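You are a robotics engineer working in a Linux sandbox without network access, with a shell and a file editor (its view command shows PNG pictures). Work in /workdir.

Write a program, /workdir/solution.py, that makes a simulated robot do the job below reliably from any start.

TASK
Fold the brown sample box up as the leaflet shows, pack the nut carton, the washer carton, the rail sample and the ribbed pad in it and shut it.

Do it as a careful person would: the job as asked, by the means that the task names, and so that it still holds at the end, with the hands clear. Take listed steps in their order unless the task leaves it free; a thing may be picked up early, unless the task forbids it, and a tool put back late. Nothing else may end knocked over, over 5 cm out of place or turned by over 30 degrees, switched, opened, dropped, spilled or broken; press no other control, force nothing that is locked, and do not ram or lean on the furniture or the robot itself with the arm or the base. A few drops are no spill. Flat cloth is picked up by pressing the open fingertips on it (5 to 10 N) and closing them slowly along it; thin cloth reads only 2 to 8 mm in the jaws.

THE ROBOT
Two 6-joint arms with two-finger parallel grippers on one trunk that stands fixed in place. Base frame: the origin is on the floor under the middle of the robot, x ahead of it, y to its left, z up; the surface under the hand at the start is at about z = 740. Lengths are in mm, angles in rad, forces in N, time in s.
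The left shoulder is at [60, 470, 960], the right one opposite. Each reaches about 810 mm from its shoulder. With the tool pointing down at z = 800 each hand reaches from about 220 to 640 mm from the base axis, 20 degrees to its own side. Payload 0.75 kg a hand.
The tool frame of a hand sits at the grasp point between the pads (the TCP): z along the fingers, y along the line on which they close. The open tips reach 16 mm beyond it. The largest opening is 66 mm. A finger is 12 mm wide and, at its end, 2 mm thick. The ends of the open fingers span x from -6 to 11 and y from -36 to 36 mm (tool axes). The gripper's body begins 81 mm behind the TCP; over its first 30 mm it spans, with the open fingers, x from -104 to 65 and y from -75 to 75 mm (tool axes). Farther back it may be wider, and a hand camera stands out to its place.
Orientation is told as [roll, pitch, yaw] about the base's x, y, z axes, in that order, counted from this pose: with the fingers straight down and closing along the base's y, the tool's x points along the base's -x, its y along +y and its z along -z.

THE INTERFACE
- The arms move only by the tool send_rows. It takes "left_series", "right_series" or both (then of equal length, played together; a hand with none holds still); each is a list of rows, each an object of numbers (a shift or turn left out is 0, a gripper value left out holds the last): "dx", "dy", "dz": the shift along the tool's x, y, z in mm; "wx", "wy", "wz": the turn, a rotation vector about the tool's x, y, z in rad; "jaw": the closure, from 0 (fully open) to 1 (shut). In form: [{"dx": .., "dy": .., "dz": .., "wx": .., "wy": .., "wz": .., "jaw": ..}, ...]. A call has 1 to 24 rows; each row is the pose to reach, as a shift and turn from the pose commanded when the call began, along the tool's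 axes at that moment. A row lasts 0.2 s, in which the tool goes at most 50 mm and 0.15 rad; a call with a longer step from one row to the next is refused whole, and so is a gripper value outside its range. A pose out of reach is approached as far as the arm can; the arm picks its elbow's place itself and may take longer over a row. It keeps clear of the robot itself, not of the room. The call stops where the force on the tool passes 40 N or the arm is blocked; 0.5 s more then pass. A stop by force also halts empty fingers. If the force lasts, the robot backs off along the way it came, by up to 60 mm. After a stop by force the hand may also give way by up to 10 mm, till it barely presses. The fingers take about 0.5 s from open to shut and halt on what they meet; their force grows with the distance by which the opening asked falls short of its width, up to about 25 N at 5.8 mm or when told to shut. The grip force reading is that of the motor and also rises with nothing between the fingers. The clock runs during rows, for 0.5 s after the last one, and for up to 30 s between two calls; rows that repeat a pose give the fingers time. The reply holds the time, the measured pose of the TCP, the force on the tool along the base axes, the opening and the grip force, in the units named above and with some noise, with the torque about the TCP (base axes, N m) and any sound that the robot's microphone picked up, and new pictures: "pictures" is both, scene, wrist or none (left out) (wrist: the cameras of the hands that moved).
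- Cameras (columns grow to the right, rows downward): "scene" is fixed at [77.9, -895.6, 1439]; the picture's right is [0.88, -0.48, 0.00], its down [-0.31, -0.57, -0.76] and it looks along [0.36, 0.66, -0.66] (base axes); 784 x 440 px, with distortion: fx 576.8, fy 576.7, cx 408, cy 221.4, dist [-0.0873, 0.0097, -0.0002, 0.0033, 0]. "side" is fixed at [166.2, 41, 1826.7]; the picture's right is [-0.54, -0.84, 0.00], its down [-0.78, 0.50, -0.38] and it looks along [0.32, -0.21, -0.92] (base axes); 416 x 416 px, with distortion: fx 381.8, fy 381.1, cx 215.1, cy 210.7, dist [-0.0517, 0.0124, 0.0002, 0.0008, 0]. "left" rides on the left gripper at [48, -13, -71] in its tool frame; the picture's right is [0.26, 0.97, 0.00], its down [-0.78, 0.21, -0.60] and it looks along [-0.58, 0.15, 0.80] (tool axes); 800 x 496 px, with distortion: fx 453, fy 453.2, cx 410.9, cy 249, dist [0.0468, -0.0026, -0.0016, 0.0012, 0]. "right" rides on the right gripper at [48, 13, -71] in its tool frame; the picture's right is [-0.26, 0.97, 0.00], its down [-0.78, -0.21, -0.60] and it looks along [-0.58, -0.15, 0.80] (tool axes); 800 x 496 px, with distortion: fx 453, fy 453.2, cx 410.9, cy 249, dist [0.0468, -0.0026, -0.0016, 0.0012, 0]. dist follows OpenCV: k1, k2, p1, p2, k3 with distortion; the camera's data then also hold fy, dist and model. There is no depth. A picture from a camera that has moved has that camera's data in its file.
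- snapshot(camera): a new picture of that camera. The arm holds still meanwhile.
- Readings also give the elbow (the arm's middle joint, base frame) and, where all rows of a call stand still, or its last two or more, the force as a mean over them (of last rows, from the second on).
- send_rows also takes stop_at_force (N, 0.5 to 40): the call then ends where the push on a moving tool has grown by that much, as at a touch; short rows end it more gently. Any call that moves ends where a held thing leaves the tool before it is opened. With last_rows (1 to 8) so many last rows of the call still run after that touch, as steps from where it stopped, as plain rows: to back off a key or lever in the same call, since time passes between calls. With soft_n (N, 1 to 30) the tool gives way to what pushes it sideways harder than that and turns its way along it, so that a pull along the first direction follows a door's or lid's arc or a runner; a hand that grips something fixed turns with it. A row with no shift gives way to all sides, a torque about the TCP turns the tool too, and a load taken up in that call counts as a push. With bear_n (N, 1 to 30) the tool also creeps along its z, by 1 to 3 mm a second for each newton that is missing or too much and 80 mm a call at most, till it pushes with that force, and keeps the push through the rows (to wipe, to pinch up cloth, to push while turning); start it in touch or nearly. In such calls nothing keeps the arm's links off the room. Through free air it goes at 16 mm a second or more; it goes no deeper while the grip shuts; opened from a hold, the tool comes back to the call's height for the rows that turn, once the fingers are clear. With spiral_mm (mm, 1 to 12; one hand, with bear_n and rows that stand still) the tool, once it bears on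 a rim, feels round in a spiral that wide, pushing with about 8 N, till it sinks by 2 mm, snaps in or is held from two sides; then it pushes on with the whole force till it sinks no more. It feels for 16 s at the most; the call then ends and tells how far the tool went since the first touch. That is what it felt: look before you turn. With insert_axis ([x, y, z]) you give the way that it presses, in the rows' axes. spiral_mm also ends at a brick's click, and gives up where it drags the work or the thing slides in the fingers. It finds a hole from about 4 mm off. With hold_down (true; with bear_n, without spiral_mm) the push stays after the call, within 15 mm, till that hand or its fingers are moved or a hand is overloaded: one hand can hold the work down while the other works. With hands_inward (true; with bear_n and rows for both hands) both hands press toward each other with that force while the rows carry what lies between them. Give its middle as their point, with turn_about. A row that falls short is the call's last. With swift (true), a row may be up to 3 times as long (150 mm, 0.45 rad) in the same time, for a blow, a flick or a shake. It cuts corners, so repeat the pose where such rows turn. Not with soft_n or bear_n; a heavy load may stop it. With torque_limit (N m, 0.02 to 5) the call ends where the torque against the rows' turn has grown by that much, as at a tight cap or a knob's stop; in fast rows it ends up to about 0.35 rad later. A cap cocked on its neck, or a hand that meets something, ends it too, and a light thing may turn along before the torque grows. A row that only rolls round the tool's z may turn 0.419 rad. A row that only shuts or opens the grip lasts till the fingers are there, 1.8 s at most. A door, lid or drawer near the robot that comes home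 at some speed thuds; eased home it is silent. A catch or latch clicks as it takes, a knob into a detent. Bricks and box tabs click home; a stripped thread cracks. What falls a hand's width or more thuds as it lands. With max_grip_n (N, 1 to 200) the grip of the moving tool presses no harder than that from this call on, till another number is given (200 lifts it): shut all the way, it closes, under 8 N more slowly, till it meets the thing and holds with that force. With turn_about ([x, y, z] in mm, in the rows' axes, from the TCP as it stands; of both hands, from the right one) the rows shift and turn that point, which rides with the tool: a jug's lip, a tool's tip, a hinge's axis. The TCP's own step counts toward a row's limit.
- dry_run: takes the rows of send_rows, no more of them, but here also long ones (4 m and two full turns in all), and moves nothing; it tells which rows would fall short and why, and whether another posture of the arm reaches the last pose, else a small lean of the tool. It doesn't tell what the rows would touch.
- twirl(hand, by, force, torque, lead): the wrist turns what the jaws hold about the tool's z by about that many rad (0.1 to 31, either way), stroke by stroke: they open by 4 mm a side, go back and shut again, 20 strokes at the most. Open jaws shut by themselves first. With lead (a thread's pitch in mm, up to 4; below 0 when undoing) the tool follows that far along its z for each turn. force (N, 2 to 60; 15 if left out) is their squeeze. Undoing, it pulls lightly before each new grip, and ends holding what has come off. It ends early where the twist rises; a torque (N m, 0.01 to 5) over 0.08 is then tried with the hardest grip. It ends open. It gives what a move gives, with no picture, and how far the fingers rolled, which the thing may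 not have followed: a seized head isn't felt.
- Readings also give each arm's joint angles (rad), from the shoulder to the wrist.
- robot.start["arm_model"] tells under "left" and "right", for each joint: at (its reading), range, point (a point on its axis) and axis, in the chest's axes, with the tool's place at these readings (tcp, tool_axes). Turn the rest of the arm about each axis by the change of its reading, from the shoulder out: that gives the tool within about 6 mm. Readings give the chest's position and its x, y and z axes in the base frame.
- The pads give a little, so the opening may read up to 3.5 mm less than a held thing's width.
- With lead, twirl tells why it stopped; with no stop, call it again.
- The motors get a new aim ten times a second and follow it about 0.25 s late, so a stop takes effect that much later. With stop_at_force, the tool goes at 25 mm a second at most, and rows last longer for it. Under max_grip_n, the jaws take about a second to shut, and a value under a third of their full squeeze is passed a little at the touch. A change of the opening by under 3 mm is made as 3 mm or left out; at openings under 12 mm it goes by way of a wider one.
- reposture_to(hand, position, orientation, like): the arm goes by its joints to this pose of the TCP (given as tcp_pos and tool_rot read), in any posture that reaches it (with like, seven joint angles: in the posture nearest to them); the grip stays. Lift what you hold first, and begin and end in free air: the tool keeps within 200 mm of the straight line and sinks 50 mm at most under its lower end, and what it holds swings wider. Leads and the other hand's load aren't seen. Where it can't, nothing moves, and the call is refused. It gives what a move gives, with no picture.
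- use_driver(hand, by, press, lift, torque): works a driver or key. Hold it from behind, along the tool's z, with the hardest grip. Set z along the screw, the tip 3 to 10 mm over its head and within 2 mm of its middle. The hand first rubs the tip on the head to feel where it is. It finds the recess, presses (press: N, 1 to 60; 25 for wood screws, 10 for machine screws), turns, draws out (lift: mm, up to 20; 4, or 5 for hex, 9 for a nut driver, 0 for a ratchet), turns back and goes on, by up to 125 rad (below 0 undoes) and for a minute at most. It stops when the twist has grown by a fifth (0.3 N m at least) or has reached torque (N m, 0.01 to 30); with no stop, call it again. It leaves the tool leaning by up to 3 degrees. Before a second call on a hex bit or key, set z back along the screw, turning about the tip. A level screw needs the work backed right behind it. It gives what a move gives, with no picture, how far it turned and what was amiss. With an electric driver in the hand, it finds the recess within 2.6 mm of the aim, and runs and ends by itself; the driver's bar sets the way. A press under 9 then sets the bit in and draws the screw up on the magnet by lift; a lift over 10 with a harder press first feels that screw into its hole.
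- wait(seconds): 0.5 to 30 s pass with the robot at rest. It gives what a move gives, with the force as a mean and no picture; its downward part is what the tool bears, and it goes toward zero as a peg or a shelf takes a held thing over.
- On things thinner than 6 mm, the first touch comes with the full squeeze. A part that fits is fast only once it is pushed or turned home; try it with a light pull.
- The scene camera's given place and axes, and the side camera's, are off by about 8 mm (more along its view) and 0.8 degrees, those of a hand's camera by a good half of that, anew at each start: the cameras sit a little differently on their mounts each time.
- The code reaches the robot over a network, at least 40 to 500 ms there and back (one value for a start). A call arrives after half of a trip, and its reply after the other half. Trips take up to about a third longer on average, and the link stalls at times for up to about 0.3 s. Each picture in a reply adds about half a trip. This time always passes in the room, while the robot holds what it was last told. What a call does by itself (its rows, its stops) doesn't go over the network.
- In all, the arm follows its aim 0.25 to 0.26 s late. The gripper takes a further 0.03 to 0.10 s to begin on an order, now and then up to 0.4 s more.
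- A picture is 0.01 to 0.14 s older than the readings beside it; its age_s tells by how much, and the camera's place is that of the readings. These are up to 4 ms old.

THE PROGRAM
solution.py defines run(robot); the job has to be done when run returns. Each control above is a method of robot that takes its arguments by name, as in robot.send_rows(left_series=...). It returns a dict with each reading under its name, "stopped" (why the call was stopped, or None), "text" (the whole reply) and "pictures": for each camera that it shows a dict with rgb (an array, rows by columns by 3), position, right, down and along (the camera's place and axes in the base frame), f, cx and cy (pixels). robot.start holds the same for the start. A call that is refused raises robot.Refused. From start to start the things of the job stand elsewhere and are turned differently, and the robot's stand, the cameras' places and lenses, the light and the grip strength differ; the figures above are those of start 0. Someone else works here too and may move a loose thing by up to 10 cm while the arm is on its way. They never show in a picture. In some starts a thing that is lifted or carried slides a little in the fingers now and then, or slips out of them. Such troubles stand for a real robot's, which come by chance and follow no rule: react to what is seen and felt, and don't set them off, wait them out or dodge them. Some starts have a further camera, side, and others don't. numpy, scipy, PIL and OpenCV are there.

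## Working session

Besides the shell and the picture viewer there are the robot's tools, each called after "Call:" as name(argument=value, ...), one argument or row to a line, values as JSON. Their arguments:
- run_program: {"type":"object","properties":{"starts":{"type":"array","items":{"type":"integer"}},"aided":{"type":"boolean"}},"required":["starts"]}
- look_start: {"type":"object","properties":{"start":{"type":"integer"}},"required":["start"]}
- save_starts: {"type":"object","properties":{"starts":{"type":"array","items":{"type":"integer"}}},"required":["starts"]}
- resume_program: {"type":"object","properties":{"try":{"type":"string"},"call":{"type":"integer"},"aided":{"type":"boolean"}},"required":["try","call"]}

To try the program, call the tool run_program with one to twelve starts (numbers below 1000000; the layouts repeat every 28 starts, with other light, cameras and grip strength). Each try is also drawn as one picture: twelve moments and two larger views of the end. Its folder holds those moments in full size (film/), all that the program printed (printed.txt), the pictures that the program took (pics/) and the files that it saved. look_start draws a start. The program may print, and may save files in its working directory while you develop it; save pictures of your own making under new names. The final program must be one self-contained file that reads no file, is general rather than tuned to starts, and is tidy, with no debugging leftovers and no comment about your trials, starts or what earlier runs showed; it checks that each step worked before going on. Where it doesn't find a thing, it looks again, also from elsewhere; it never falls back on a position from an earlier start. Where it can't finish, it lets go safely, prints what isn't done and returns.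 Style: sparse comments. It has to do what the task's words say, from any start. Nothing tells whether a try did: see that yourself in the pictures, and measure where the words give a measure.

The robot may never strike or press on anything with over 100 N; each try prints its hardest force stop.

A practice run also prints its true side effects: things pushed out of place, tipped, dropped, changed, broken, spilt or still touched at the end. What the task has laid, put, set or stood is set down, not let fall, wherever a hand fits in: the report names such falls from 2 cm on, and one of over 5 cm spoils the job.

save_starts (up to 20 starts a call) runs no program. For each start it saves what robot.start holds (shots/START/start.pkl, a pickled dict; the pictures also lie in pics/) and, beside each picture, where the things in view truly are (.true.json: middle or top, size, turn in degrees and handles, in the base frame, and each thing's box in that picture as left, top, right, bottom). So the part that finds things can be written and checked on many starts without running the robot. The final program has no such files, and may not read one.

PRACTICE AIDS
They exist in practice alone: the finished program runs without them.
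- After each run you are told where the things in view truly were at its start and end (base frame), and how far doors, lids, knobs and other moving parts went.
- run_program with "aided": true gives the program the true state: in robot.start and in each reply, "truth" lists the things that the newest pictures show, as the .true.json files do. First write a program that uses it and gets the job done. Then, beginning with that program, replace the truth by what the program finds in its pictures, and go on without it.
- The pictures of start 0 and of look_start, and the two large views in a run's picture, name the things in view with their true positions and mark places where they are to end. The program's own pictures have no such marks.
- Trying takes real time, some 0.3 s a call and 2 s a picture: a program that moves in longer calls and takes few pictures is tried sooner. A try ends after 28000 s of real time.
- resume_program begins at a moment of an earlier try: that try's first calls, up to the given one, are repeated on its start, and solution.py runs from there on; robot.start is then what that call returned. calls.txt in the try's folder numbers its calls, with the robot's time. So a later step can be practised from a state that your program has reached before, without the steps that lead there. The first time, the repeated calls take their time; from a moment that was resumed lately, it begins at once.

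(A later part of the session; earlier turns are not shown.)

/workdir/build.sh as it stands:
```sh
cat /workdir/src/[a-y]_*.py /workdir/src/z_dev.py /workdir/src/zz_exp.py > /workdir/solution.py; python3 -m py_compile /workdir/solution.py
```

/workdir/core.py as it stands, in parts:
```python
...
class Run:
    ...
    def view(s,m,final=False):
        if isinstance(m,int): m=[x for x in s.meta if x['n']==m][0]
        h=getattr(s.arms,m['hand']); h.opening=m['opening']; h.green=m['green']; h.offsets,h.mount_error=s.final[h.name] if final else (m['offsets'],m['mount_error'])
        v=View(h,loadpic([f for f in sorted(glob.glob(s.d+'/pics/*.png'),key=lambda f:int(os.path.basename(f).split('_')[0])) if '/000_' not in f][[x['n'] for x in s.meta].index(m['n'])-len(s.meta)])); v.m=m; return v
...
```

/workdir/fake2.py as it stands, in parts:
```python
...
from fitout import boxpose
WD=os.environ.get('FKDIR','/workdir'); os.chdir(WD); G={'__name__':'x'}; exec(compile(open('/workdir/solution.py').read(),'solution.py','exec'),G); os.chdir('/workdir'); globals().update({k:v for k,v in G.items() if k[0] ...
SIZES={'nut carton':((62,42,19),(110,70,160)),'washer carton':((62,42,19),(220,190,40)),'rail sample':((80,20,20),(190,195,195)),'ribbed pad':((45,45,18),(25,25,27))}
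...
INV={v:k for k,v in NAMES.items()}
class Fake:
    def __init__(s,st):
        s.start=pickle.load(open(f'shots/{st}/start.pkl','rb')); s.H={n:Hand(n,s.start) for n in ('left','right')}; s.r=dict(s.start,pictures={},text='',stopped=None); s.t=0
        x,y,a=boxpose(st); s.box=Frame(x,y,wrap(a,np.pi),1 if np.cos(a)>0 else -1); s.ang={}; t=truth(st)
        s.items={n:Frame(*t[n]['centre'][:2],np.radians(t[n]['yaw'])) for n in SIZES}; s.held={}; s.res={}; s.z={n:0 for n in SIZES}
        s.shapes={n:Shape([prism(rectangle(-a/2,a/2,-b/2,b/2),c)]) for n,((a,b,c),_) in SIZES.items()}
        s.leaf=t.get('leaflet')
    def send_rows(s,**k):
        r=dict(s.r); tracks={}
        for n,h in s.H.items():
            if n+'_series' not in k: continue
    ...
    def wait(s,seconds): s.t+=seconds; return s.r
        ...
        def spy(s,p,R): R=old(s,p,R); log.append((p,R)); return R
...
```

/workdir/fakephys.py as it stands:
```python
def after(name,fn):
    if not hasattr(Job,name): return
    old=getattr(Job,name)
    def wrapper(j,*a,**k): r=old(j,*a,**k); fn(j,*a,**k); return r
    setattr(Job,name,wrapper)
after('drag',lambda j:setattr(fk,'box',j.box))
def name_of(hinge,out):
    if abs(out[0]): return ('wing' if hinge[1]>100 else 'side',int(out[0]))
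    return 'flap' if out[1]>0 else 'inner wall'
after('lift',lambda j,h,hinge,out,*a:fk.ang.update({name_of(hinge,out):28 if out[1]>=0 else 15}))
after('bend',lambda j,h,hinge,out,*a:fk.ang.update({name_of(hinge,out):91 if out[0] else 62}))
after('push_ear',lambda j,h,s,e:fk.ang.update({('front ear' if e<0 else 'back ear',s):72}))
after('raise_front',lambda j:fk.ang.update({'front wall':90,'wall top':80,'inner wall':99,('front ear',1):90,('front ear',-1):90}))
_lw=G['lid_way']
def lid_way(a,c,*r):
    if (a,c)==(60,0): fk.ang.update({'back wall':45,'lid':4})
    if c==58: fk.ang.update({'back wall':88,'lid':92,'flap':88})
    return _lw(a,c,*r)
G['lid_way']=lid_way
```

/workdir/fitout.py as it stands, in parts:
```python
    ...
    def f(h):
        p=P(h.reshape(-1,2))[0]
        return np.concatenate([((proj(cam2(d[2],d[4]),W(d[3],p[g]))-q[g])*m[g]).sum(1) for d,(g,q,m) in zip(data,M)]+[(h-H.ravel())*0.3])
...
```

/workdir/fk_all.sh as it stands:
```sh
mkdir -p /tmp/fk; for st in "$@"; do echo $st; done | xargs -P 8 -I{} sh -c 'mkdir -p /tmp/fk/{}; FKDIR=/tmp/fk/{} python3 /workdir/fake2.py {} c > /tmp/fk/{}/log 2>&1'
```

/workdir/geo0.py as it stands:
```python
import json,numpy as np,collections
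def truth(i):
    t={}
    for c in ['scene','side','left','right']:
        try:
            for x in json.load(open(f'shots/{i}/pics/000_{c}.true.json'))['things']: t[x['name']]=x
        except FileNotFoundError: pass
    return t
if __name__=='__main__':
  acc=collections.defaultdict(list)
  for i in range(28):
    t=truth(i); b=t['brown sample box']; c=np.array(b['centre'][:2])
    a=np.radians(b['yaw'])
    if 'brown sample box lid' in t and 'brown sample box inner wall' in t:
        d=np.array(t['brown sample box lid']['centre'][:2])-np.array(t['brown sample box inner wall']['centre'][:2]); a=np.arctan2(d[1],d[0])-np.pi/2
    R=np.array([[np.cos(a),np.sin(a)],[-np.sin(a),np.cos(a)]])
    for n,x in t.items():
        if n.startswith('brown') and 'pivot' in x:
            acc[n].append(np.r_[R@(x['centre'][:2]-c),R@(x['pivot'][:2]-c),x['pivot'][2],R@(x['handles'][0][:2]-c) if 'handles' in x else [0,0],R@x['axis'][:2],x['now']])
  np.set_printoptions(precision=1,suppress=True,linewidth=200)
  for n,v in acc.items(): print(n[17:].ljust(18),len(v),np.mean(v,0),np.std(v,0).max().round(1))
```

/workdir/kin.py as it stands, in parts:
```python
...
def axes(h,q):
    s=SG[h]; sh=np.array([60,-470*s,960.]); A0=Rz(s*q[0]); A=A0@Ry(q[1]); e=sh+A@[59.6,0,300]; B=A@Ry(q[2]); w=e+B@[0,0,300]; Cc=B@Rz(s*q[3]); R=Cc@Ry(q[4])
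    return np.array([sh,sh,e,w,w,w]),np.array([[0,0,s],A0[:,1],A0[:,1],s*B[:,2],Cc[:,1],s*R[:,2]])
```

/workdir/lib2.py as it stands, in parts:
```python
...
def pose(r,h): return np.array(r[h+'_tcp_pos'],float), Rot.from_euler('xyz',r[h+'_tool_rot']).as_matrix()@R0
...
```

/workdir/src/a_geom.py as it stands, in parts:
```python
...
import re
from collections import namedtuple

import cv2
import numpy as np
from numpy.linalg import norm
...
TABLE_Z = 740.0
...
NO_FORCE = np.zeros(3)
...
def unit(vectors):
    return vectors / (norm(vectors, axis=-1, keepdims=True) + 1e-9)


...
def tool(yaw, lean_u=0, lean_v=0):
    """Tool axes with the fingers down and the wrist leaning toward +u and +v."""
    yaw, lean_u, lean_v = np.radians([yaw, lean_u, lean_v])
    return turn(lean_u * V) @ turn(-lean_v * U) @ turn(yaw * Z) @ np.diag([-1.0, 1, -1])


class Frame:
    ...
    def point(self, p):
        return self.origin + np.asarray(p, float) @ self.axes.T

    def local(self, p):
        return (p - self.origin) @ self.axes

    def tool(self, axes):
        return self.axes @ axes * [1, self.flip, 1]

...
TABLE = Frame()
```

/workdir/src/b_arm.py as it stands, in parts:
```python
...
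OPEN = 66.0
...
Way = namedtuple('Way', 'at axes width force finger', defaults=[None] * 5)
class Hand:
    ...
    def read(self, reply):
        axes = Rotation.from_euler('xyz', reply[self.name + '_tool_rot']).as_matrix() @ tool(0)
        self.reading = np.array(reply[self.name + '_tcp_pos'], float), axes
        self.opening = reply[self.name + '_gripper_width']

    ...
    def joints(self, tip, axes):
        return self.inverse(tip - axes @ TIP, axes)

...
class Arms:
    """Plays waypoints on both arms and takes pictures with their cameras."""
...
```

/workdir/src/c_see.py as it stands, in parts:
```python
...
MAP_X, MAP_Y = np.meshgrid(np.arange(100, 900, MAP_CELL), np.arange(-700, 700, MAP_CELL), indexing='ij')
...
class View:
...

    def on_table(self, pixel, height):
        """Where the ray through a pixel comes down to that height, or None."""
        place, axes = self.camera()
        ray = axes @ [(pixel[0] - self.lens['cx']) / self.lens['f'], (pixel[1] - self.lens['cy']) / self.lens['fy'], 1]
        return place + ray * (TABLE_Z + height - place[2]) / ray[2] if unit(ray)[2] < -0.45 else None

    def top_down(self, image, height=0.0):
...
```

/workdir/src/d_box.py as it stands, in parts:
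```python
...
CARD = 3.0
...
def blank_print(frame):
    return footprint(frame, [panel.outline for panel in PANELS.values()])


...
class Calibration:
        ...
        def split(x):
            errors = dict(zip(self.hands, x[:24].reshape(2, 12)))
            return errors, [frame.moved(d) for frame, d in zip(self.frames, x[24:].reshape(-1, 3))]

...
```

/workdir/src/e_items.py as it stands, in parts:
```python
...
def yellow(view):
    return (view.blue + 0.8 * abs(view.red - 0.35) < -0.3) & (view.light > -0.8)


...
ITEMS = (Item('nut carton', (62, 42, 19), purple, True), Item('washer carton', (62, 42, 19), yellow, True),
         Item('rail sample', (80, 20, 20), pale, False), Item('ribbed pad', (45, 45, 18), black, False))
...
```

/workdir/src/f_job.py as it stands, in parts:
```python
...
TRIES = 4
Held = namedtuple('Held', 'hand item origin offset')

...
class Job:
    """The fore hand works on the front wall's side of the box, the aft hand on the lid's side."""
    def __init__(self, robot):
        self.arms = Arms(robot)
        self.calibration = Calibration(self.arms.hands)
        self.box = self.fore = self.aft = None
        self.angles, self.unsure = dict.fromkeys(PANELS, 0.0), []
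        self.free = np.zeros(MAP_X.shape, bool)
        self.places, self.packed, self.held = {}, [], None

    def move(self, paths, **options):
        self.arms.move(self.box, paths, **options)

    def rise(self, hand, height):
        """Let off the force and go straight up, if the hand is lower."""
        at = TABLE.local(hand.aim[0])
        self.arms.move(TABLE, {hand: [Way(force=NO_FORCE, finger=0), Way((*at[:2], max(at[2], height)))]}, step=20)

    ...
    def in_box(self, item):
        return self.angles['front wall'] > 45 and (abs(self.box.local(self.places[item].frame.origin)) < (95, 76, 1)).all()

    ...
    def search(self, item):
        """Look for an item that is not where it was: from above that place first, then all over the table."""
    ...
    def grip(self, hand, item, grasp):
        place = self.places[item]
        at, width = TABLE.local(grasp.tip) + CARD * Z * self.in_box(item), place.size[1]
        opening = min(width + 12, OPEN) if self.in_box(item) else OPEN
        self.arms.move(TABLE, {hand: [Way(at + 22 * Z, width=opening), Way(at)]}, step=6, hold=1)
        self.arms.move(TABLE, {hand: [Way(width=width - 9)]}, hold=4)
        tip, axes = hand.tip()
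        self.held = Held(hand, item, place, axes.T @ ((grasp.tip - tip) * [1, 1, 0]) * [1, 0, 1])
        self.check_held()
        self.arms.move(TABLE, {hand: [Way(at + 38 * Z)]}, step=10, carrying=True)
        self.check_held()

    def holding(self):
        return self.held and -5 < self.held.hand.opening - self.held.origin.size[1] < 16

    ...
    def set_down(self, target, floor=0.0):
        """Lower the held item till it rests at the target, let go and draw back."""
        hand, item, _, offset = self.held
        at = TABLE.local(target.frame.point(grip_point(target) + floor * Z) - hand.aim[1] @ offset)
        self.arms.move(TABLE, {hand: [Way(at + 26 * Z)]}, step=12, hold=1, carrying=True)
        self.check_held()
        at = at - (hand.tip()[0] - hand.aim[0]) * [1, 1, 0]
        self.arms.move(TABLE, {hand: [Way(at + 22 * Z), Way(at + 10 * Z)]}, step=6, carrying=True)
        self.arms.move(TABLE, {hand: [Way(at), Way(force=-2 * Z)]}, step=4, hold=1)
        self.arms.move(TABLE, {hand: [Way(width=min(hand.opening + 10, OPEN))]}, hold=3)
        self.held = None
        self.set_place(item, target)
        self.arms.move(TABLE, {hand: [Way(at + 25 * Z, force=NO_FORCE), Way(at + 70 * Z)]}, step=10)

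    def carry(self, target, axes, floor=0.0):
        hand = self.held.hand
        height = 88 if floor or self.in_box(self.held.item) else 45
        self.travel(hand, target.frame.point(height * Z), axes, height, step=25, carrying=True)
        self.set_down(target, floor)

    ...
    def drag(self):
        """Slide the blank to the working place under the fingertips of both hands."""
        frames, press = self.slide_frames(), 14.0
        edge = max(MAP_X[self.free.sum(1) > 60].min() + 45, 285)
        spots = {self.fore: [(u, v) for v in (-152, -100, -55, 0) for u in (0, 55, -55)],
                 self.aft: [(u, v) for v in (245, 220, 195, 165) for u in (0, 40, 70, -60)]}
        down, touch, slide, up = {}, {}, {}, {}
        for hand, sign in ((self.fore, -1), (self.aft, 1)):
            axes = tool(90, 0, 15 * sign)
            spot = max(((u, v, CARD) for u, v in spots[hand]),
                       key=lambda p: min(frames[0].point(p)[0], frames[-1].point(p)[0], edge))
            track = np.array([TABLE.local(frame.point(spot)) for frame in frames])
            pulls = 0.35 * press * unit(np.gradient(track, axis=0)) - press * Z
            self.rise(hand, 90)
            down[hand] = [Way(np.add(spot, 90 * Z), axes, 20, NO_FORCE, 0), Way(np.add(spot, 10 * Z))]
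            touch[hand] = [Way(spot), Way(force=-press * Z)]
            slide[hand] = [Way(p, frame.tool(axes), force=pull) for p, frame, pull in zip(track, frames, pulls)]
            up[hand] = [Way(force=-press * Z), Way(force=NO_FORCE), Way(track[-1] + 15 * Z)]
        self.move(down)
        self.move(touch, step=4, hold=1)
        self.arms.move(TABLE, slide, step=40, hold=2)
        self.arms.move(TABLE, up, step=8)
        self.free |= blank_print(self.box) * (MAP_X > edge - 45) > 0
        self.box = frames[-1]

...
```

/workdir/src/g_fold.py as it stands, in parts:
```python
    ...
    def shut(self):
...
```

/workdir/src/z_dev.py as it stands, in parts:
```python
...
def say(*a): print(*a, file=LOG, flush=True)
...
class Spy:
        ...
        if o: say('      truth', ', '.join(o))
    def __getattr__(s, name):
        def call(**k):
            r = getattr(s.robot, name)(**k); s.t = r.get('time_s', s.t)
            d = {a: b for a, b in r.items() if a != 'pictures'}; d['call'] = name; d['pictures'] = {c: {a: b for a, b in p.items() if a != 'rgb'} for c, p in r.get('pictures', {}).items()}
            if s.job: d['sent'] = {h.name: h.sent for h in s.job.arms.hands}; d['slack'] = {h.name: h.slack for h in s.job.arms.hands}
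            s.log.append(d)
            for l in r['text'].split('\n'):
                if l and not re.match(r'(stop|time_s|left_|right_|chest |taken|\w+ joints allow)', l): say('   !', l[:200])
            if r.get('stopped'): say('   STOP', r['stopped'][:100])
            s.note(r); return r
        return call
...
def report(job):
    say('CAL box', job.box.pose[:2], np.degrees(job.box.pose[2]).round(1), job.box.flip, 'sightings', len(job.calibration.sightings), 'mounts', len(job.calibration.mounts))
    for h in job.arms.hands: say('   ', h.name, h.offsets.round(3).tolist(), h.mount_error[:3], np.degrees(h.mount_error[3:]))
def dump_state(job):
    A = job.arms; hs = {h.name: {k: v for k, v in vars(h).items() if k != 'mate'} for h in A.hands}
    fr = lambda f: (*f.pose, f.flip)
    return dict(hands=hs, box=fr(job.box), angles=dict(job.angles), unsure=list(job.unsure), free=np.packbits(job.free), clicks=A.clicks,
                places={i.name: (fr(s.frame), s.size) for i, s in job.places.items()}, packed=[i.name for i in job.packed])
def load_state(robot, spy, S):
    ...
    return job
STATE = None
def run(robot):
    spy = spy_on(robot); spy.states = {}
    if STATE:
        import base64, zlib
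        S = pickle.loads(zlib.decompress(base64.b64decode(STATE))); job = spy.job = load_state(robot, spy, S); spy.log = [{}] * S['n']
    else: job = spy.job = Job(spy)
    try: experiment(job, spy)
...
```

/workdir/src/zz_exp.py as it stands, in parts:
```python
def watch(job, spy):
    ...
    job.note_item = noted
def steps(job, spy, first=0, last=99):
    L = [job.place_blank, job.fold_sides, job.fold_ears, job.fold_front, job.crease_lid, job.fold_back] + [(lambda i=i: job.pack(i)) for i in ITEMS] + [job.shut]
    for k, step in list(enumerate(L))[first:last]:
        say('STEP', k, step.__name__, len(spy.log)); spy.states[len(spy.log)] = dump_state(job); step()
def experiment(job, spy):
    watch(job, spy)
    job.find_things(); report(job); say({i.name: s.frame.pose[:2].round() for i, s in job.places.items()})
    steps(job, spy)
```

```bash
cd /workdir && python3 - <<'EOF'
e=open('src/e_items.py').read()
e=e.replace("""    return (view.blue + 0.8 * abs(view.red - 0.35) < -0.3) & (view.light > -0.8)
""","""    overexposed = (view.rgb[..., 1] > 222) & (view.blue < 0.05) & (abs(view.red - 0.22) < 0.09)
    return (view.blue + 0.8 * abs(view.red - 0.35) < -0.3) & (view.light > -0.8) | overexposed
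""")
open('src/e_items.py','w').write(e)
EOF
python3 t11.py 049_start3 | grep wash; python3 t5.py 047_start3 | grep wash
python3 - <<'EOF'
e=open('/workdir/src/g_fold.py').read()
e+='''
    # ------------------------------------------------------------ the whole job

    def let_go(self):
        """Set down what is held, take the pressure off and lift both hands."""
        self.arms.wait(0.5)
        if self.holding():
            origin = self.held.origin
            self.carry(origin, self.held.axes, CARD * self.in_box(self.held.item))
        self.held = None
        for hand in sorted(self.arms.hands, key=lambda hand: hand.force.any()):
            self.arms.move(TABLE, {hand: [Way(force=NO_FORCE)]})
            if hand.width < OPEN - 1 and hand.opening > hand.width + 1.5:
                self.arms.move(TABLE, {hand: [Way(width=min(hand.opening + 12, OPEN))]}, hold=3)
            self.rise(hand, 130)

    def attempt(self, name, step):
        for _ in range(TRIES):
            try:
                step()
                return True
            except self.troubles as trouble:
                print(f'{name}: {trouble}')
            for _ in range(2):
                with suppress(*self.troubles):
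                    self.let_go()
                    break
        return False

    def steps(self):
        return [('find the box', self.find_things), ('slide the flat box within reach', self.place_blank),
                ('fold the sides up', self.fold_sides), ('turn the ears in', self.fold_ears),
                ('roll the front wall over', self.fold_front), ('crease the wings and the flap', self.crease_lid),
                ('fold the back wall up', self.fold_back),
                *((f'pack the {item.name}', partial(self.pack, item)) for item in ITEMS),
                ('shut the lid', self.shut)]


def run(robot):
    job = Job(robot)
    steps = job.steps()
    for k, (name, step) in enumerate(steps):
        if not job.attempt(name, step):
            print('Not done:', ', '.join(name for name, _ in steps[k:]))
            return
    print('The box is folded, packed and shut.')
'''
open('/workdir/src/g_fold.py','w').write(e)
e=open('/workdir/src/a_geom.py').read()
e=e.replace("from collections import namedtuple\n","from collections import namedtuple\nfrom contextlib import suppress\nfrom functools import partial\n")
open('/workdir/src/a_geom.py','w').write(e)
e=open('/workdir/src/f_job.py').read()
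e=e.replace("        self.arms = Arms(robot)\n","        self.arms, self.troubles = Arms(robot), (Trouble, robot.Refused)\n")
e=e.replace("Held = namedtuple('Held', 'hand item origin offset')","Held = namedtuple('Held', 'hand item origin axes offset')")
e=e.replace("Held(hand, item, place, axes.T","Held(hand, item, place, grasp.axes, axes.T")
e=e.replace("hand, item, _, offset = self.held","hand, item, _, _, offset = self.held")
open('/workdir/src/f_job.py','w').write(e)

e=open('/workdir/src/z_dev.py').read()
e=e.replace("    def __getattr__(s, name):\n","    def __getattr__(s, name):\n        if name == 'Refused': return s.robot.Refused\n")
e=e.replace("STATE = None\n","STATE = None\nimport builtins\ndef print(*a, **k):\n    if 'file' in k: return builtins.print(*a, **k)\n    builtins.print(*a); say('PRINT', *a)\n    if sys.exc_info()[0]: say('   at', ' '.join(f'{f.name}:{f.lineno}' for f in traceback.extract_tb(sys.exc_info()[2])))\n")
e=e.replace("packed=[i.name for i in job.packed])","packed=[i.name for i in job.packed], t=0)")
open('/workdir/src/z_dev.py','w').write(e)
e=open('/workdir/src/zz_exp.py').read()
a=e.index("def steps(")
e=e[:a]+'''def steps(job, spy, first=0, last=99):
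    for k, (name, step) in list(enumerate(job.steps()))[first:last]:
        say('STEP', k, name, len(spy.log))
        if job.box: spy.states[len(spy.log)] = dump_state(job)
        if not job.attempt(name, step): print('Not done', name); return
        if k == 0: report(job); say({i.name: s.frame.pose[:2].round() for i, s in job.places.items()})
    print('done', spy.t)
def experiment(job, spy):
    watch(job, spy); steps(job, spy)
'''
open('/workdir/src/zz_exp.py','w').write(e)
e=open('/workdir/fake2.py').read()
e=e.replace("class Fake:\n","class Fake:\n    class Refused(Exception): pass\n")
open('/workdir/fake2.py','w').write(e)
EOF
cd /workdir; sh build.sh; time sh fk_all.sh 13 6 15 17 20 11 21 23; for i in 13 6 15 17 20 11 21 23; do echo == $i; grep -E "PRINT|Trace|Error" /tmp/fk/$i/log | cut -c1-200; done
```

```text
276 wash 109 [-4.6  9.3  1. ] 2.91 [-4.6  9.3  0.9] 48 0.83
278 wash 50 [-4.7  9.1  0.8] 2.9 [-4.6  9.2  0.9] 28 0.48
   wash 4:(-17,5,90) 2.48 7:(-3,11,1) 2.86 10:(-3,12,1) 2.80 17:(-4,9,3) 2.56
== 13
PRINT lift:1248 r:rail/platform=10
PRINT lift:1249 r:rail/platform=10
PRINT lift:1250 r:rail/platform=14
PRINT bend:1261 r:rail/platform=9
PRINT bend:1262 r:rail/platform=5
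PRINT bend:1263 LR:wrist/mount=13
PRINT    wrist right push_ear:1311 0.42 0.24
PRINT    wrist right push_ear:1312 0.04 0.24
PRINT    wrist right push_ear:1314 0.09 0.32
PRINT    wrist right push_ear:1316 0.17 0.25
PRINT    wrist right push_ear:1317 0.02 0.25
PRINT    wrist right push_ear:1318 0.06 0.27
PRINT roll_front:1356 r:finger-/front wall=3 r:finger-/wall top=5
PRINT roll_front:1360 r:finger-/front wall=3 r:finger-/wall top=6
PRINT lift:1248 LR:finger-/mount=13
PRINT look:941 LR:finger-/mount=11
PRINT bend:1263 LR:stalk/mount=14
PRINT lift:1251 LR:rail/mount=9
PRINT lift:1252 LR:rail/mount=13
PRINT raise_lid:1424 l:finger+/lid flap=-7
PRINT set_down:1056 l:stalk/lid=4
PRINT set_down:1057 l:stalk/lid=4
PRINT shut:1452 l:mount/lid=-22 l:mount/lid flap=-22 l:finger+/lid flap=-10 l:finger-/lid flap=-9 l:bracket/lid flap=-8
PRINT shut:1453 l:mount/lid flap=-4 l:mount/lid=-3 l:wrist/lid flap=2
PRINT shut:1454 l:mount/lid=-0 l:wrist/lid flap=2
PRINT shut:1461 r:finger-/wall top=0 r:finger-/inner wall=1 r:finger-/lid=2 r:finger-/lid flap=2 r:finger-/front wall=4
PRINT shut:1462 r:finger-/wall top=2 r:finger-/inner wall=3 r:finger-/front wall=4 r:finger-/lid flap=5
PRINT done 779.1 time 779.1
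Traceback (most recent call last):
ValueError: I/O operation on closed file.
== 6
PRINT lift:1248 l:rail/platform=10
PRINT lift:1249 l:rail/platform=10
PRINT lift:1250 l:rail/platform=14
PRINT bend:1261 l:rail/platform=9
PRINT bend:1262 l:rail/platform=5
PRINT bend:1263 LR:mount/wrist=13
PRINT    wrist left push_ear:1311 0.42 0.24
PRINT    wrist left push_ear:1312 0.04 0.24
PRINT    wrist left push_ear:1314 0.09 0.32
PRINT    wrist left push_ear:1316 0.17 0.25
PRINT    wrist left push_ear:1317 0.02 0.25
PRINT    wrist left push_ear:1318 0.06 0.27
PRINT roll_front:1356 l:finger+/front wall=3 l:finger+/wall top=5
PRINT roll_front:1360 l:finger+/front wall=3 l:finger+/wall top=6
PRINT lift:1248 LR:mount/finger+=13
PRINT look:941 LR:mount/finger+=11
PRINT bend:1263 LR:mount/stalk=14
PRINT lift:1251 LR:mount/rail=9
PRINT lift:1252 LR:mount/rail=13
PRINT raise_lid:1424 r:finger-/lid flap=-7
PRINT set_down:1056 r:stalk/lid=7
PRINT set_down:1057 r:stalk/lid=7
PRINT shut:1452 r:mount/lid=-22 r:mount/lid flap=-22 r:finger-/lid flap=-10 r:finger+/lid flap=-10 r:bracket/lid flap=-8
PRINT shut:1453 r:mount/lid flap=-5 r:mount/lid=-3 r:wrist/lid flap=2
PRINT shut:1454 r:mount/lid=-0 r:wrist/lid flap=2
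PRINT shut:1457 LR:rail/stalk=14
PRINT shut:1461 l:finger+/wall top=0 l:finger+/inner wall=1 l:finger+/lid=2 l:finger+/lid flap=2 l:finger+/front wall=4
PRINT shut:1462 l:finger+/wall top=2 l:finger+/inner wall=3 l:finger+/front wall=4 l:finger+/lid flap=5
PRINT done 805.7 time 805.6999999999999
Traceback (most recent call last):
ValueError: I/O operation on closed file.
== 15
PRINT lift:1248 r:rail/platform=10
PRINT lift:1249 r:rail/platform=10
PRINT lift:1250 r:rail/platform=14
PRINT bend:1261 r:rail/platform=9
PRINT bend:1262 r:rail/platform=5
PRINT bend:1263 LR:wrist/mount=13
PRINT    wrist right push_ear:1311 0.42 0.24
PRINT    wrist right push_ear:1312 0.04 0.24
PRINT    wrist right push_ear:1314 0.09 0.32
PRINT    wrist right push_ear:1316 0.17 0.25
PRINT    wrist right push_ear:1317 0.02 0.25
PRINT    wrist right push_ear:1318 0.06 0.27
PRINT roll_front:1356 r:finger-/front wall=3 r:finger-/wall top=6
PRINT roll_front:1360 r:finger-/front wall=3 r:finger-/wall top=6
PRINT lift:1248 LR:finger-/mount=13
PRINT look:941 LR:finger-/mount=11
PRINT bend:1263 LR:stalk/mount=14
PRINT lift:1251 LR:rail/mount=9
PRINT lift:1252 LR:rail/mount=13
PRINT raise_lid:1424 l:finger+/lid flap=-7
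PRINT set_down:1056 l:stalk/lid=4
PRINT set_down:1057 l:stalk/lid=4
PRINT shut:1452 l:mount/lid=-22 l:mount/lid flap=-22 l:finger+/lid flap=-10 l:finger-/lid flap=-9 l:bracket/lid flap=-8
PRINT shut:1453 l:mount/lid flap=-4 l:mount/lid=-3 l:wrist/lid flap=2
PRINT shut:1454 l:mount/lid=-1 l:wrist/lid flap=2
PRINT shut:1461 r:finger-/wall top=0 r:finger-/inner wall=1 r:finger-/lid=2 r:finger-/lid flap=3 r:finger-/front wall=3
PRINT shut:1462 r:finger-/wall top=2 r:finger-/inner wall=3 r:finger-/front wall=4 r:finger-/lid flap=6
PRINT done 841.7 time 841.7
Traceback (most recent call last):
ValueError: I/O operation on closed file.
== 17
PRINT lift:1248 r:rail/platform=10
PRINT lift:1249 r:rail/platform=10
PRINT lift:1250 r:rail/platform=14
PRINT bend:1261 r:rail/platform=9
PRINT bend:1262 r:rail/platform=5
PRINT bend:1263 LR:wrist/mount=13
PRINT    wrist right push_ear:1311 0.42 0.24
PRINT    wrist right push_ear:1312 0.04 0.24
PRINT    wrist right push_ear:1314 0.09 0.32
PRINT    wrist right push_ear:1316 0.17 0.25
PRINT    wrist right push_ear:1317 0.02 0.25
PRINT    wrist right push_ear:1318 0.06 0.27
PRINT roll_front:1356 r:finger-/front wall=3 r:finger-/wall top=6
PRINT roll_front:1360 r:finger-/front wall=3 r:finger-/wall top=6
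PRINT lift:1248 LR:finger-/mount=13
PRINT look:941 LR:finger-/mount=11
PRINT bend:1263 LR:stalk/mount=14
PRINT lift:1251 LR:rail/mount=9
PRINT lift:1252 LR:rail/mount=13
PRINT raise_lid:1424 l:finger+/lid flap=-7
PRINT set_down:1056 l:stalk/lid=4
PRINT set_down:1057 l:stalk/lid=4
PRINT shut:1452 l:mount/lid=-22 l:mount/lid flap=-22 l:finger+/lid flap=-10 l:finger-/lid flap=-9 l:bracket/lid flap=-8
PRINT shut:1453 l:mount/lid flap=-4 l:mount/lid=-3 l:wrist/lid flap=2
PRINT shut:1454 l:mount/lid=-0 l:wrist/lid flap=2
PRINT shut:1461 r:finger-/wall top=0 r:finger-/inner wall=1 r:finger-/lid=2 r:finger-/lid flap=2 r:finger-/front wall=4
PRINT shut:1462 r:finger-/wall top=2 r:finger-/inner wall=3 r:finger-/front wall=4 r:finger-/lid flap=5
PRINT done 839.4 time 839.3999999999997
Traceback (most recent call last):
ValueError: I/O operation on closed file.
== 20
PRINT travel:975 l:wrist/leaflet=2 l:fore/leaflet=6
PRINT approach:1009 l:wrist/leaflet=2 l:fore/leaflet=15
PRINT travel:975 l:wrist/leaflet=15
PRINT travel:975 l:wrist/leaflet=1 l:fore/leaflet=6
PRINT approach:1009 l:wrist/leaflet=1 l:fore/leaflet=15
PRINT travel:975 l:wrist/leaflet=15
PRINT travel:975 l:wrist/leaflet=1 l:fore/leaflet=6
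PRINT approach:1009 l:wrist/leaflet=1 l:fore/leaflet=15
PRINT travel:975 l:wrist/leaflet=16
PRINT travel:975 l:wrist/leaflet=1 l:fore/leaflet=6
PRINT approach:1009 l:wrist/leaflet=2 l:fore/leaflet=15
PRINT travel:975 l:wrist/leaflet=16
PRINT travel:975 l:wrist/leaflet=1 l:fore/leaflet=6
PRINT approach:1009 l:wrist/leaflet=1 l:fore/leaflet=15
PRINT travel:975 l:wrist/leaflet=16
PRINT travel:975 l:wrist/leaflet=1 l:fore/leaflet=6
PRINT approach:1009 l:wrist/leaflet=1 l:fore/leaflet=15
PRINT travel:975 l:wrist/leaflet=16
PRINT travel:975 l:wrist/leaflet=1 l:fore/leaflet=6
PRINT approach:1009 l:wrist/leaflet=1 l:fore/leaflet=15
PRINT travel:975 l:wrist/leaflet=15
PRINT travel:975 l:wrist/leaflet=1 l:fore/leaflet=6
PRINT approach:1009 l:wrist/leaflet=1 l:fore/leaflet=15
PRINT travel:975 l:wrist/leaflet=15
PRINT slide the flat box within reach: the nut carton could not be approached
PRINT travel:975 l:wrist/leaflet=1 l:fore/leaflet=6
PRINT approach:1009 l:wrist/leaflet=1 l:fore/leaflet=15
PRINT travel:975 l:wrist/leaflet=16
PRINT travel:975 l:wrist/leaflet=1 l:fore/leaflet=6
PRINT approach:1009 l:wrist/leaflet=1 l:fore/leaflet=15
PRINT travel:975 l:wrist/leaflet=16
PRINT travel:975 l:wrist/leaflet=1 l:fore/leaflet=6
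PRINT approach:1009 l:wrist/leaflet=1 l:fore/leaflet=15
PRINT travel:975 l:wrist/leaflet=15
PRINT travel:975 l:wrist/leaflet=1 l:fore/leaflet=6
PRINT approach:1009 l:wrist/leaflet=2 l:fore/leaflet=15
PRINT travel:975 l:wrist/leaflet=16
PRINT travel:975 l:wrist/leaflet=1 l:fore/leaflet=6
PRINT approach:1009 l:wrist/leaflet=1 l:fore/leaflet=15
PRINT travel:975 l:wrist/leaflet=16
PRINT travel:975 l:wrist/leaflet=1 l:fore/leaflet=6
PRINT approach:1009 l:wrist/leaflet=2 l:fore/leaflet=15
PRINT travel:975 l:wrist/leaflet=16
PRINT travel:975 l:wrist/leaflet=1 l:fore/leaflet=6
PRINT approach:1009 l:wrist/leaflet=1 l:fore/leaflet=15
PRINT travel:975 l:wrist/leaflet=15
PRINT travel:975 l:wrist/leaflet=1 l:fore/leaflet=6
PRINT approach:1009 l:wrist/leaflet=1 l:fore/leaflet=15
PRINT travel:975 l:wrist/leaflet=15
PRINT slide the flat box within reach: the nut carton could not be approached
PRINT travel:975 l:wrist/leaflet=1 l:fore/leaflet=6
PRINT approach:1009 l:wrist/leaflet=1 l:fore/leaflet=15
PRINT travel:975 l:wrist/leaflet=15
PRINT travel:975 l:wrist/leaflet=1 l:fore/leaflet=6
PRINT approach:1009 l:wrist/leaflet=1 l:fore/leaflet=15
PRINT travel:975 l:wrist/leaflet=16
PRINT travel:975 l:wrist/leaflet=1 l:fore/leaflet=6
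PRINT approach:1009 l:wrist/leaflet=1 l:fore/leaflet=15
PRINT travel:975 l:wrist/leaflet=15
PRINT travel:975 l:wrist/leaflet=1 l:fore/leaflet=6
PRINT approach:1009 l:wrist/leaflet=1 l:fore/leaflet=15
PRINT travel:975 l:wrist/leaflet=15
PRINT travel:975 l:wrist/leaflet=1 l:fore/leaflet=6
PRINT approach:1009 l:wrist/leaflet=1 l:fore/leaflet=15
PRINT travel:975 l:wrist/leaflet=16
PRINT travel:975 l:wrist/leaflet=1 l:fore/leaflet=6
PRINT approach:1009 l:wrist/leaflet=1 l:fore/leaflet=15
PRINT travel:975 l:wrist/leaflet=15
PRINT travel:975 l:wrist/leaflet=0 l:fore/leaflet=6
PRINT approach:1009 l:wrist/leaflet=1 l:fore/leaflet=15
PRINT travel:975 l:wrist/leaflet=16
PRINT travel:975 l:wrist/leaflet=1 l:fore/leaflet=6
PRINT approach:1009 l:wrist/leaflet=2 l:fore/leaflet=15
PRINT travel:975 l:wrist/leaflet=16
PRINT slide the flat box within reach: the nut carton could not be approached
PRINT travel:975 l:wrist/leaflet=1 l:fore/leaflet=6
PRINT approach:1009 l:wrist/leaflet=1 l:fore/leaflet=15
PRINT travel:975 l:wrist/leaflet=15
PRINT travel:975 l:wrist/leaflet=1 l:fore/leaflet=6
PRINT approach:1009 l:wrist/leaflet=1 l:fore/leaflet=15
PRINT travel:975 l:wrist/leaflet=15
PRINT travel:975 l:wrist/leaflet=1 l:fore/leaflet=6
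PRINT approach:1009 l:wrist/leaflet=1 l:fore/leaflet=15
PRINT travel:975 l:wrist/leaflet=15
PRINT travel:975 l:wrist/leaflet=1 l:fore/leaflet=6
PRINT approach:1009 l:wrist/leaflet=1 l:fore/leaflet=15
PRINT travel:975 l:wrist/leaflet=16
PRINT travel:975 l:wrist/leaflet=1 l:fore/leaflet=6
PRINT approach:1009 l:wrist/leaflet=1 l:fore/leaflet=15
PRINT travel:975 l:wrist/leaflet=16
PRINT travel:975 l:wrist/leaflet=1 l:fore/leaflet=6
PRINT approach:1009 l:wrist/leaflet=1 l:fore/leaflet=15
PRINT travel:975 l:wrist/leaflet=15
PRINT travel:975 l:wrist/leaflet=1 l:fore/leaflet=6
PRINT approach:1009 l:wrist/leaflet=1 l:fore/leaflet=15
PRINT travel:975 l:wrist/leaflet=16
PRINT travel:975 l:wrist/leaflet=1 l:fore/leaflet=6
PRINT approach:1009 l:wrist/leaflet=1 l:fore/leaflet=15
PRINT travel:975 l:wrist/leaflet=15
PRINT slide the flat box within reach: the nut carton could not be approached
PRINT Not done slide the flat box within reach time 431.1999999999991
Traceback (most recent call last):
ValueError: I/O operation on closed file.
== 11
PRINT    wrist right grip:1033 0.02 0.35
PRINT    wrist right grip:1034 0.0 0.35
PRINT    wrist right grip:1038 0.05 0.35
PRINT slide the flat box within reach: the ribbed pad could not be approached
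PRINT slide the flat box within reach: the ribbed pad could not be approached
PRINT slide the flat box within reach: the ribbed pad could not be approached
PRINT slide the flat box within reach: the ribbed pad could not be approached
PRINT Not done slide the flat box within reach time 436.0999999999997
Traceback (most recent call last):
ValueError: I/O operation on closed file.
== 21
PRINT drag:1202 l:mount/platform=6 l:rail/platform=11
PRINT drag:1203 l:mount/platform=4 l:rail/platform=9
PRINT slide the flat box within reach: the left arm would pass a joint limit
PRINT let_go:1483 l:mount/platform=4 l:rail/platform=9
PRINT rise:874 l:mount/platform=4 l:rail/platform=9
PRINT drag:1202 l:mount/platform=6 l:rail/platform=11
PRINT drag:1203 l:mount/platform=4 l:rail/platform=9
PRINT slide the flat box within reach: the left arm would pass a joint limit
PRINT let_go:1483 l:mount/platform=4 l:rail/platform=9
PRINT rise:874 l:mount/platform=4 l:rail/platform=9
PRINT drag:1202 l:mount/platform=6 l:rail/platform=11
PRINT drag:1203 l:mount/platform=4 l:rail/platform=9
PRINT slide the flat box within reach: the left arm would pass a joint limit
PRINT let_go:1483 l:mount/platform=4 l:rail/platform=9
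PRINT rise:874 l:mount/platform=4 l:rail/platform=9
PRINT drag:1202 l:mount/platform=6 l:rail/platform=11
PRINT drag:1203 l:mount/platform=4 l:rail/platform=9
PRINT slide the flat box within reach: the left arm would pass a joint limit
PRINT let_go:1483 l:mount/platform=4 l:rail/platform=9
PRINT rise:874 l:mount/platform=4 l:rail/platform=9
PRINT Not done slide the flat box within reach time 123.59999999999997
Traceback (most recent call last):
ValueError: I/O operation on closed file.
== 23
PRINT    wrist left drag:1202 0.12 0.24
PRINT    wrist left drag:1203 0.02 0.21
PRINT    wrist left drag:1204 0.24 0.2
PRINT lift:1248 r:rail/platform=11
PRINT lift:1249 r:rail/platform=11
PRINT lift:1250 r:rail/platform=14
PRINT bend:1261 r:rail/platform=9
PRINT bend:1262 r:rail/platform=5
PRINT bend:1263 LR:wrist/mount=13
PRINT    wrist right push_ear:1311 0.42 0.24
PRINT    wrist right push_ear:1312 0.04 0.24
PRINT    wrist right push_ear:1314 0.09 0.32
PRINT    wrist right push_ear:1316 0.17 0.25
PRINT    wrist right push_ear:1317 0.02 0.25
PRINT    wrist right push_ear:1318 0.06 0.27
PRINT roll_front:1356 r:finger-/front wall=3 r:finger-/wall top=5
PRINT roll_front:1360 r:finger-/front wall=3 r:finger-/wall top=6
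PRINT lift:1248 LR:finger-/mount=13
PRINT look:941 LR:finger-/mount=11
PRINT bend:1263 LR:stalk/mount=14
PRINT lift:1251 LR:rail/mount=9
PRINT lift:1252 LR:rail/mount=13
PRINT raise_lid:1424 l:finger+/lid flap=-7
PRINT set_down:1056 l:stalk/lid=4
PRINT set_down:1057 l:stalk/lid=4
PRINT shut:1452 l:mount/lid=-22 l:mount/lid flap=-22 l:finger+/lid flap=-10 l:finger-/lid flap=-9 l:bracket/lid flap=-8
PRINT shut:1453 l:mount/lid flap=-4 l:mount/lid=-3 l:wrist/lid flap=2
PRINT shut:1454 l:mount/lid=-0 l:wrist/lid flap=2
PRINT shut:1461 r:finger-/wall top=0 r:finger-/inner wall=1 r:finger-/lid=2 r:finger-/lid flap=2 r:finger-/front wall=4
PRINT shut:1462 r:finger-/wall top=2 r:finger-/inner wall=3 r:finger-/front wall=4 r:finger-/lid flap=5
PRINT done 847.4 time 847.4000000000004
Traceback (most recent call last):
ValueError: I/O operation on closed file.
real	1m25.680s
user	2m46.276s
sys	0m1.966s
```

```bash
cd /workdir && sed -i "s/globals().update({k:v for k,v in G.items() if k\[0\]!='_'})/globals().update({k:v for k,v in G.items() if k[0]!='_' and k!='print'})/" fake2.py && cat > fk_sum.py <<'EOF'
import sys,re
common=r'^(lift|bend|roll_front|raise_lid|shut|look|push_ear|LOOK|SEE|STEP|CAL|\{|PRINT done)|wrist \w+ push_ear|^set_down:\d+ .:stalk/lid=\d$'
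for st in sys.argv[1:]:
    L=open(f'/tmp/fk/{st}/log').read().split('\n'); seen={}
    for l in L:
        if l.strip() and not re.search(common,l): seen.setdefault(re.sub(r'=-?\d+|[\d.]+ [\d.]+$','',l),l)
    o=open(f'/tmp/fk/{st}/out.txt').read()
    print('==',st,'grips',len(re.findall(r' grip:',o))//3,'drags',len(re.findall(r' drag:',o))//4,' | '.join(list(seen.values())[-7:])[:420])
EOF
for i in 20 11; do grep -E "^SEE|approach" /tmp/fk/$i/out.txt | tail -n 7 | cut -c1-150; done; python3 - <<'EOF'
import cv2,numpy as np
cv2.imwrite('/workdir/v/m.png',np.hstack([cv2.resize(cv2.imread(f'/tmp/fk/{i}/last.png'),None,fx=.5,fy=.5) for i in (20,11)]))
EOF
```

```text
SEE 255 nut carton [698.6 295.2] 96 (62, 42, 19) 2.99 [701.0, 294.0, 0.0] -84
PRINT approach:1009 l:wrist/leaflet=1 l:fore/leaflet=15
#256 approach:1009 t=421.8 l [678. 344.  33.] lag [-0.  0. -0.] w66.0
SEE 257 nut carton False [701.0, 294.0, 0.0] -84
SEE 259 nut carton [700.  292.3] 96 (62, 42, 19) 2.88 [701.0, 294.0, 0.0] -84
PRINT slide the flat box within reach: the nut carton could not be approached
   at attempt:1491 place_blank:1225 clear_way:1117 approach:1014
#314 approach:1005 t=423.1 r [ 649. -358.  251.] lag [-0.  -0.   0.3] w66.0
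SEE 316 ribbed pad [ 756.6 -337.2] 27 (45, 45, 18) 2.95 [760.0, -336.0, 0.0] -153
#317 approach:1009 t=428.1 r [ 709. -361.   33.] lag [-0. -0. -0.] w66.0
SEE 318 ribbed pad False [760.0, -336.0, 0.0] -153
SEE 320 ribbed pad [ 758.8 -335.3] 27 (45, 45, 18) 2.93 [760.0, -336.0, 0.0] -153
PRINT slide the flat box within reach: the ribbed pad could not be approached
   at attempt:1491 place_blank:1225 clear_way:1117 approach:1014
```

View /workdir/v/m.png

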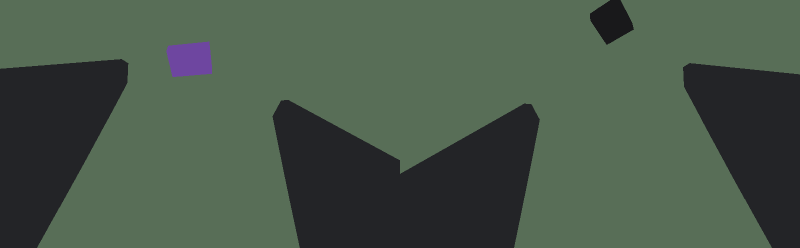

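```bash
cd /workdir && python3 - <<'EOF'
from geo0 import truth
import cv2,numpy as np,os
for i in range(28):
    t=truth(i); l=t.get('leaflet'); print(i,l and ([round(x) for x in l['centre']],round(l['yaw'])),end='; ')
print(truth(20).get('leaflet'))
ims=[]
for i in (20,21,11):
    f=f'shots/{i}/pics/000_scene.png'; ims.append(cv2.imread(f))
cv2.imwrite('v/m.png',np.hstack([cv2.resize(x,(627,352)) for x in ims]))
EOF
```

```text
0 None; 1 None; 2 None; 3 None; 4 None; 5 None; 6 None; 7 None; 8 None; 9 None; 10 None; 11 None; 12 None; 13 None; 14 None; 15 None; 16 None; 17 None; 18 None; 19 None; 20 ([719, 750, 873], -90); 21 ([717, -237, 873], -103); 22 None; 23 None; 24 None; 25 None; 26 None; 27 None; {'name': 'leaflet', 'centre': [719.0, 750.0, 873.0], 'size': [420.0, 193.0, 265.0], 'yaw': -90.0, 'tilt': 0, 'foot_top_z': [740.0, 1005.0]}
```

View /workdir/v/m.png

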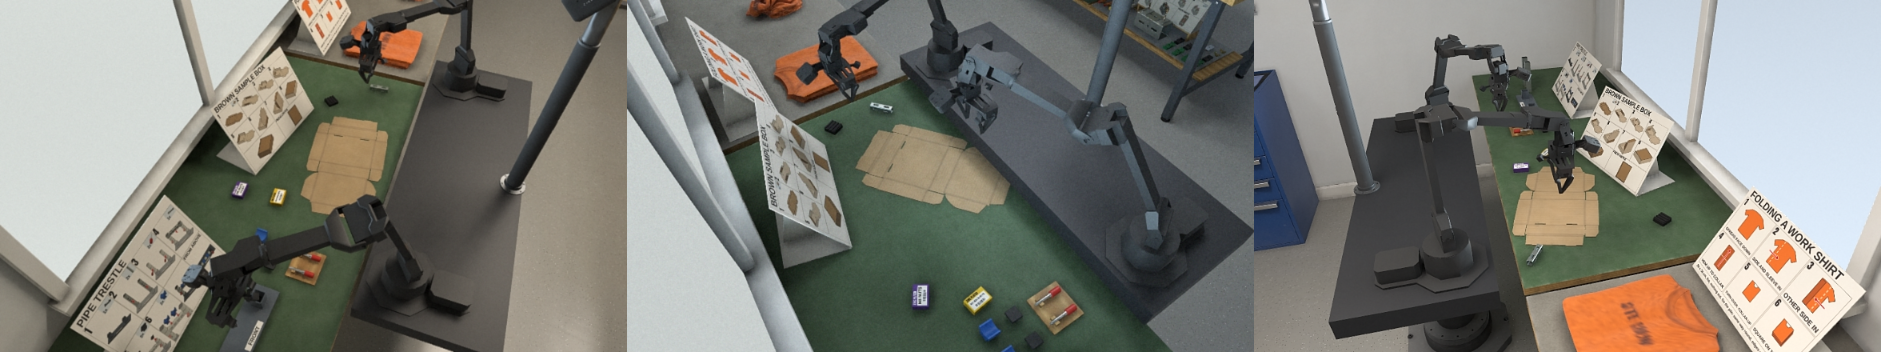

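```bash
cd /workdir && python3 - <<'EOF'
e=open('src/c_see.py').read()
e=e.replace('''    def on_table(self, pixel, height):
        """Where the ray through a pixel comes down to that height, or None."""''','''    def on_table(self, pixel, height):
        """Where the ray through a pixel comes down to that height; None if it is too far for how low the camera is."""''')
e=e.replace("""        return place + ray * (TABLE_Z + height - place[2]) / ray[2] if unit(ray)[2] < -0.45 else None
""","""        drop = place[2] - TABLE_Z - height
        return place - ray * drop / ray[2] if unit(ray)[2] < -np.clip(drop / 250, 0.2, 0.45) else None
""")
open('src/c_see.py','w').write(e)
e=open('src/f_job.py').read()
a=e.index("        down, touch, slide, up = {}, {}, {}, {}"); b=e.index("        self.free |= blank_print(self.box) * (MAP_X")
e=e[:a]+'''        down, touch, slide, up = {}, {}, {}, {}
        for hand, sign in ((self.fore, -1), (self.aft, 1)):
            spot = max(((u, v, CARD) for u, v in spots[hand]),
                       key=lambda p: min(frames[0].point(p)[0], frames[-1].point(p)[0], edge))
            track = np.array([TABLE.local(frame.point(spot)) for frame in frames])
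            axes = max((frames[-1].tool(tool(90, 0, lean * sign)) for lean in (15, 5, -8)),
                       key=lambda axes: min(0.45, *(hand.joints(p, axes)[4] for p in TABLE.point(track))))
            pulls = 0.35 * press * unit(np.gradient(track, axis=0)) - press * Z
            self.rise(hand, 90)
            down[hand] = [Way(track[0] + 90 * Z, axes, 10, NO_FORCE, 0), Way(track[0] + 10 * Z)]
            touch[hand] = [Way(track[0]), Way(force=-press * Z)]
            slide[hand] = [Way(p, force=pull) for p, pull in zip(track, pulls)]
            up[hand] = [Way(force=-press * Z), Way(force=NO_FORCE), Way(track[-1] + 15 * Z)]
        self.arms.move(TABLE, down)
        self.arms.move(TABLE, touch, step=4, hold=1)
        self.arms.move(TABLE, slide, step=40, hold=2)
        self.arms.move(TABLE, up, step=8)
'''+e[b:]
open('src/f_job.py','w').write(e)
EOF
sh build.sh; time sh fk_all.sh $(seq 0 27); python3 fk_sum.py $(seq 0 27)
```

```text
== 0 grips 6 drags 1 done 848.8
== 1 grips 6 drags 1 done 857.2
== 2 grips 5 drags 1 done 812.5
== 3 grips 4 drags 1 done 784.4
== 4 grips 5 drags 1    wrist left grip:1034 0.03 0.36 |    wrist left grip:1035 0.0 0.36 |    wrist left grip:1039 0.05 0.36 | done 816.0
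== 5 grips 6 drags 1 done 837.3
== 6 grips 5 drags 1 done 805.5
== 7 grips 6 drags 1 done 835.5
== 8 grips 4 drags 1 done 786.9
== 9 grips 6 drags 1 done 846.2
== 10 grips 6 drags 1    wrist left set_down:1057 0.01 0.33 |    wrist left set_down:1058 0.0 0.33 |    wrist left set_down:1061 0.05 0.33 |    wrist left grip:1034 0.02 0.32 |    wrist left grip:1035 0.0 0.32 |    wrist left grip:1039 0.05 0.32 | done 844.9
== 11 grips 8 drags 1    wrist right set_down:1053 0.05 0.26 |    wrist right set_down:1056 0.05 0.25 |    wrist right set_down:1057 0.03 0.24 |    wrist right set_down:1058 0.0 0.24 |    wrist right set_down:1061 0.07 0.24 |    wrist right approach:1006 0.0 0.32 | done 910.3
== 12 grips 6 drags 1 done 840.3
== 13 grips 4 drags 1 done 780.3
== 14 grips 6 drags 1    wrist left set_down:1061 0.05 0.33 |    wrist left approach:1010 0.06 0.34 |    wrist left rise:875 0.07 0.34 |    wrist left grip:1034 0.02 0.31 |    wrist left grip:1035 0.0 0.31 |    wrist left grip:1039 0.05 0.31 | done 837.8
== 15 grips 6 drags 1 done 841.9
== 16 grips 6 drags 1    wrist right grip:1034 0.03 0.35 |    wrist right grip:1035 0.0 0.35 |    wrist right grip:1039 0.05 0.35 | done 837.3
== 17 grips 6 drags 1 done 838.8
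== 18 grips 5 drags 1 done 809.7
== 19 grips 6 drags 1 done 850.2
== 20 grips 6 drags 1 approach:1010 l:wrist/leaflet=2 l:fore/leaflet=15 | grip:1034 l:wrist/leaflet=19 | travel:976 l:fore/leaflet=21 l:wrist/leaflet=24 | travel:976 l:wrist/leaflet=-2 l:fore/leaflet=16 l:rail/leaflet=23 | rise:875 l:wrist/leaflet=1 l:fore/leaflet=12 | grip:1034 l:wrist/leaflet=6 l:fore/leaflet=19 | done 837.9
== 21 grips 5 drags 1 travel:976 r:mount/leaflet=5 | approach:1010 r:mount/leaflet=5 | grip:1034 r:mount/leaflet=-17 r:bracket/leaflet=21 | grip:1035 r:mount/leaflet=-17 r:bracket/leaflet=21 | grip:1039 r:mount/leaflet=-17 r:bracket/leaflet=21 | travel:976 r:mount/leaflet=-18 r:bracket/leaflet=19 | done 818.3
== 22 grips 4 drags 1 done 776.7
== 23 grips 6 drags 1 done 844.8
== 24 grips 7 drags 0 done 861.4
== 25 grips 6 drags 1 done 834.5
== 26 grips 5 drags 1 done 809.9
== 27 grips 4 drags 1 done 779.1
real	6m30.206s
user	12m45.359s
sys	0m5.341s
```

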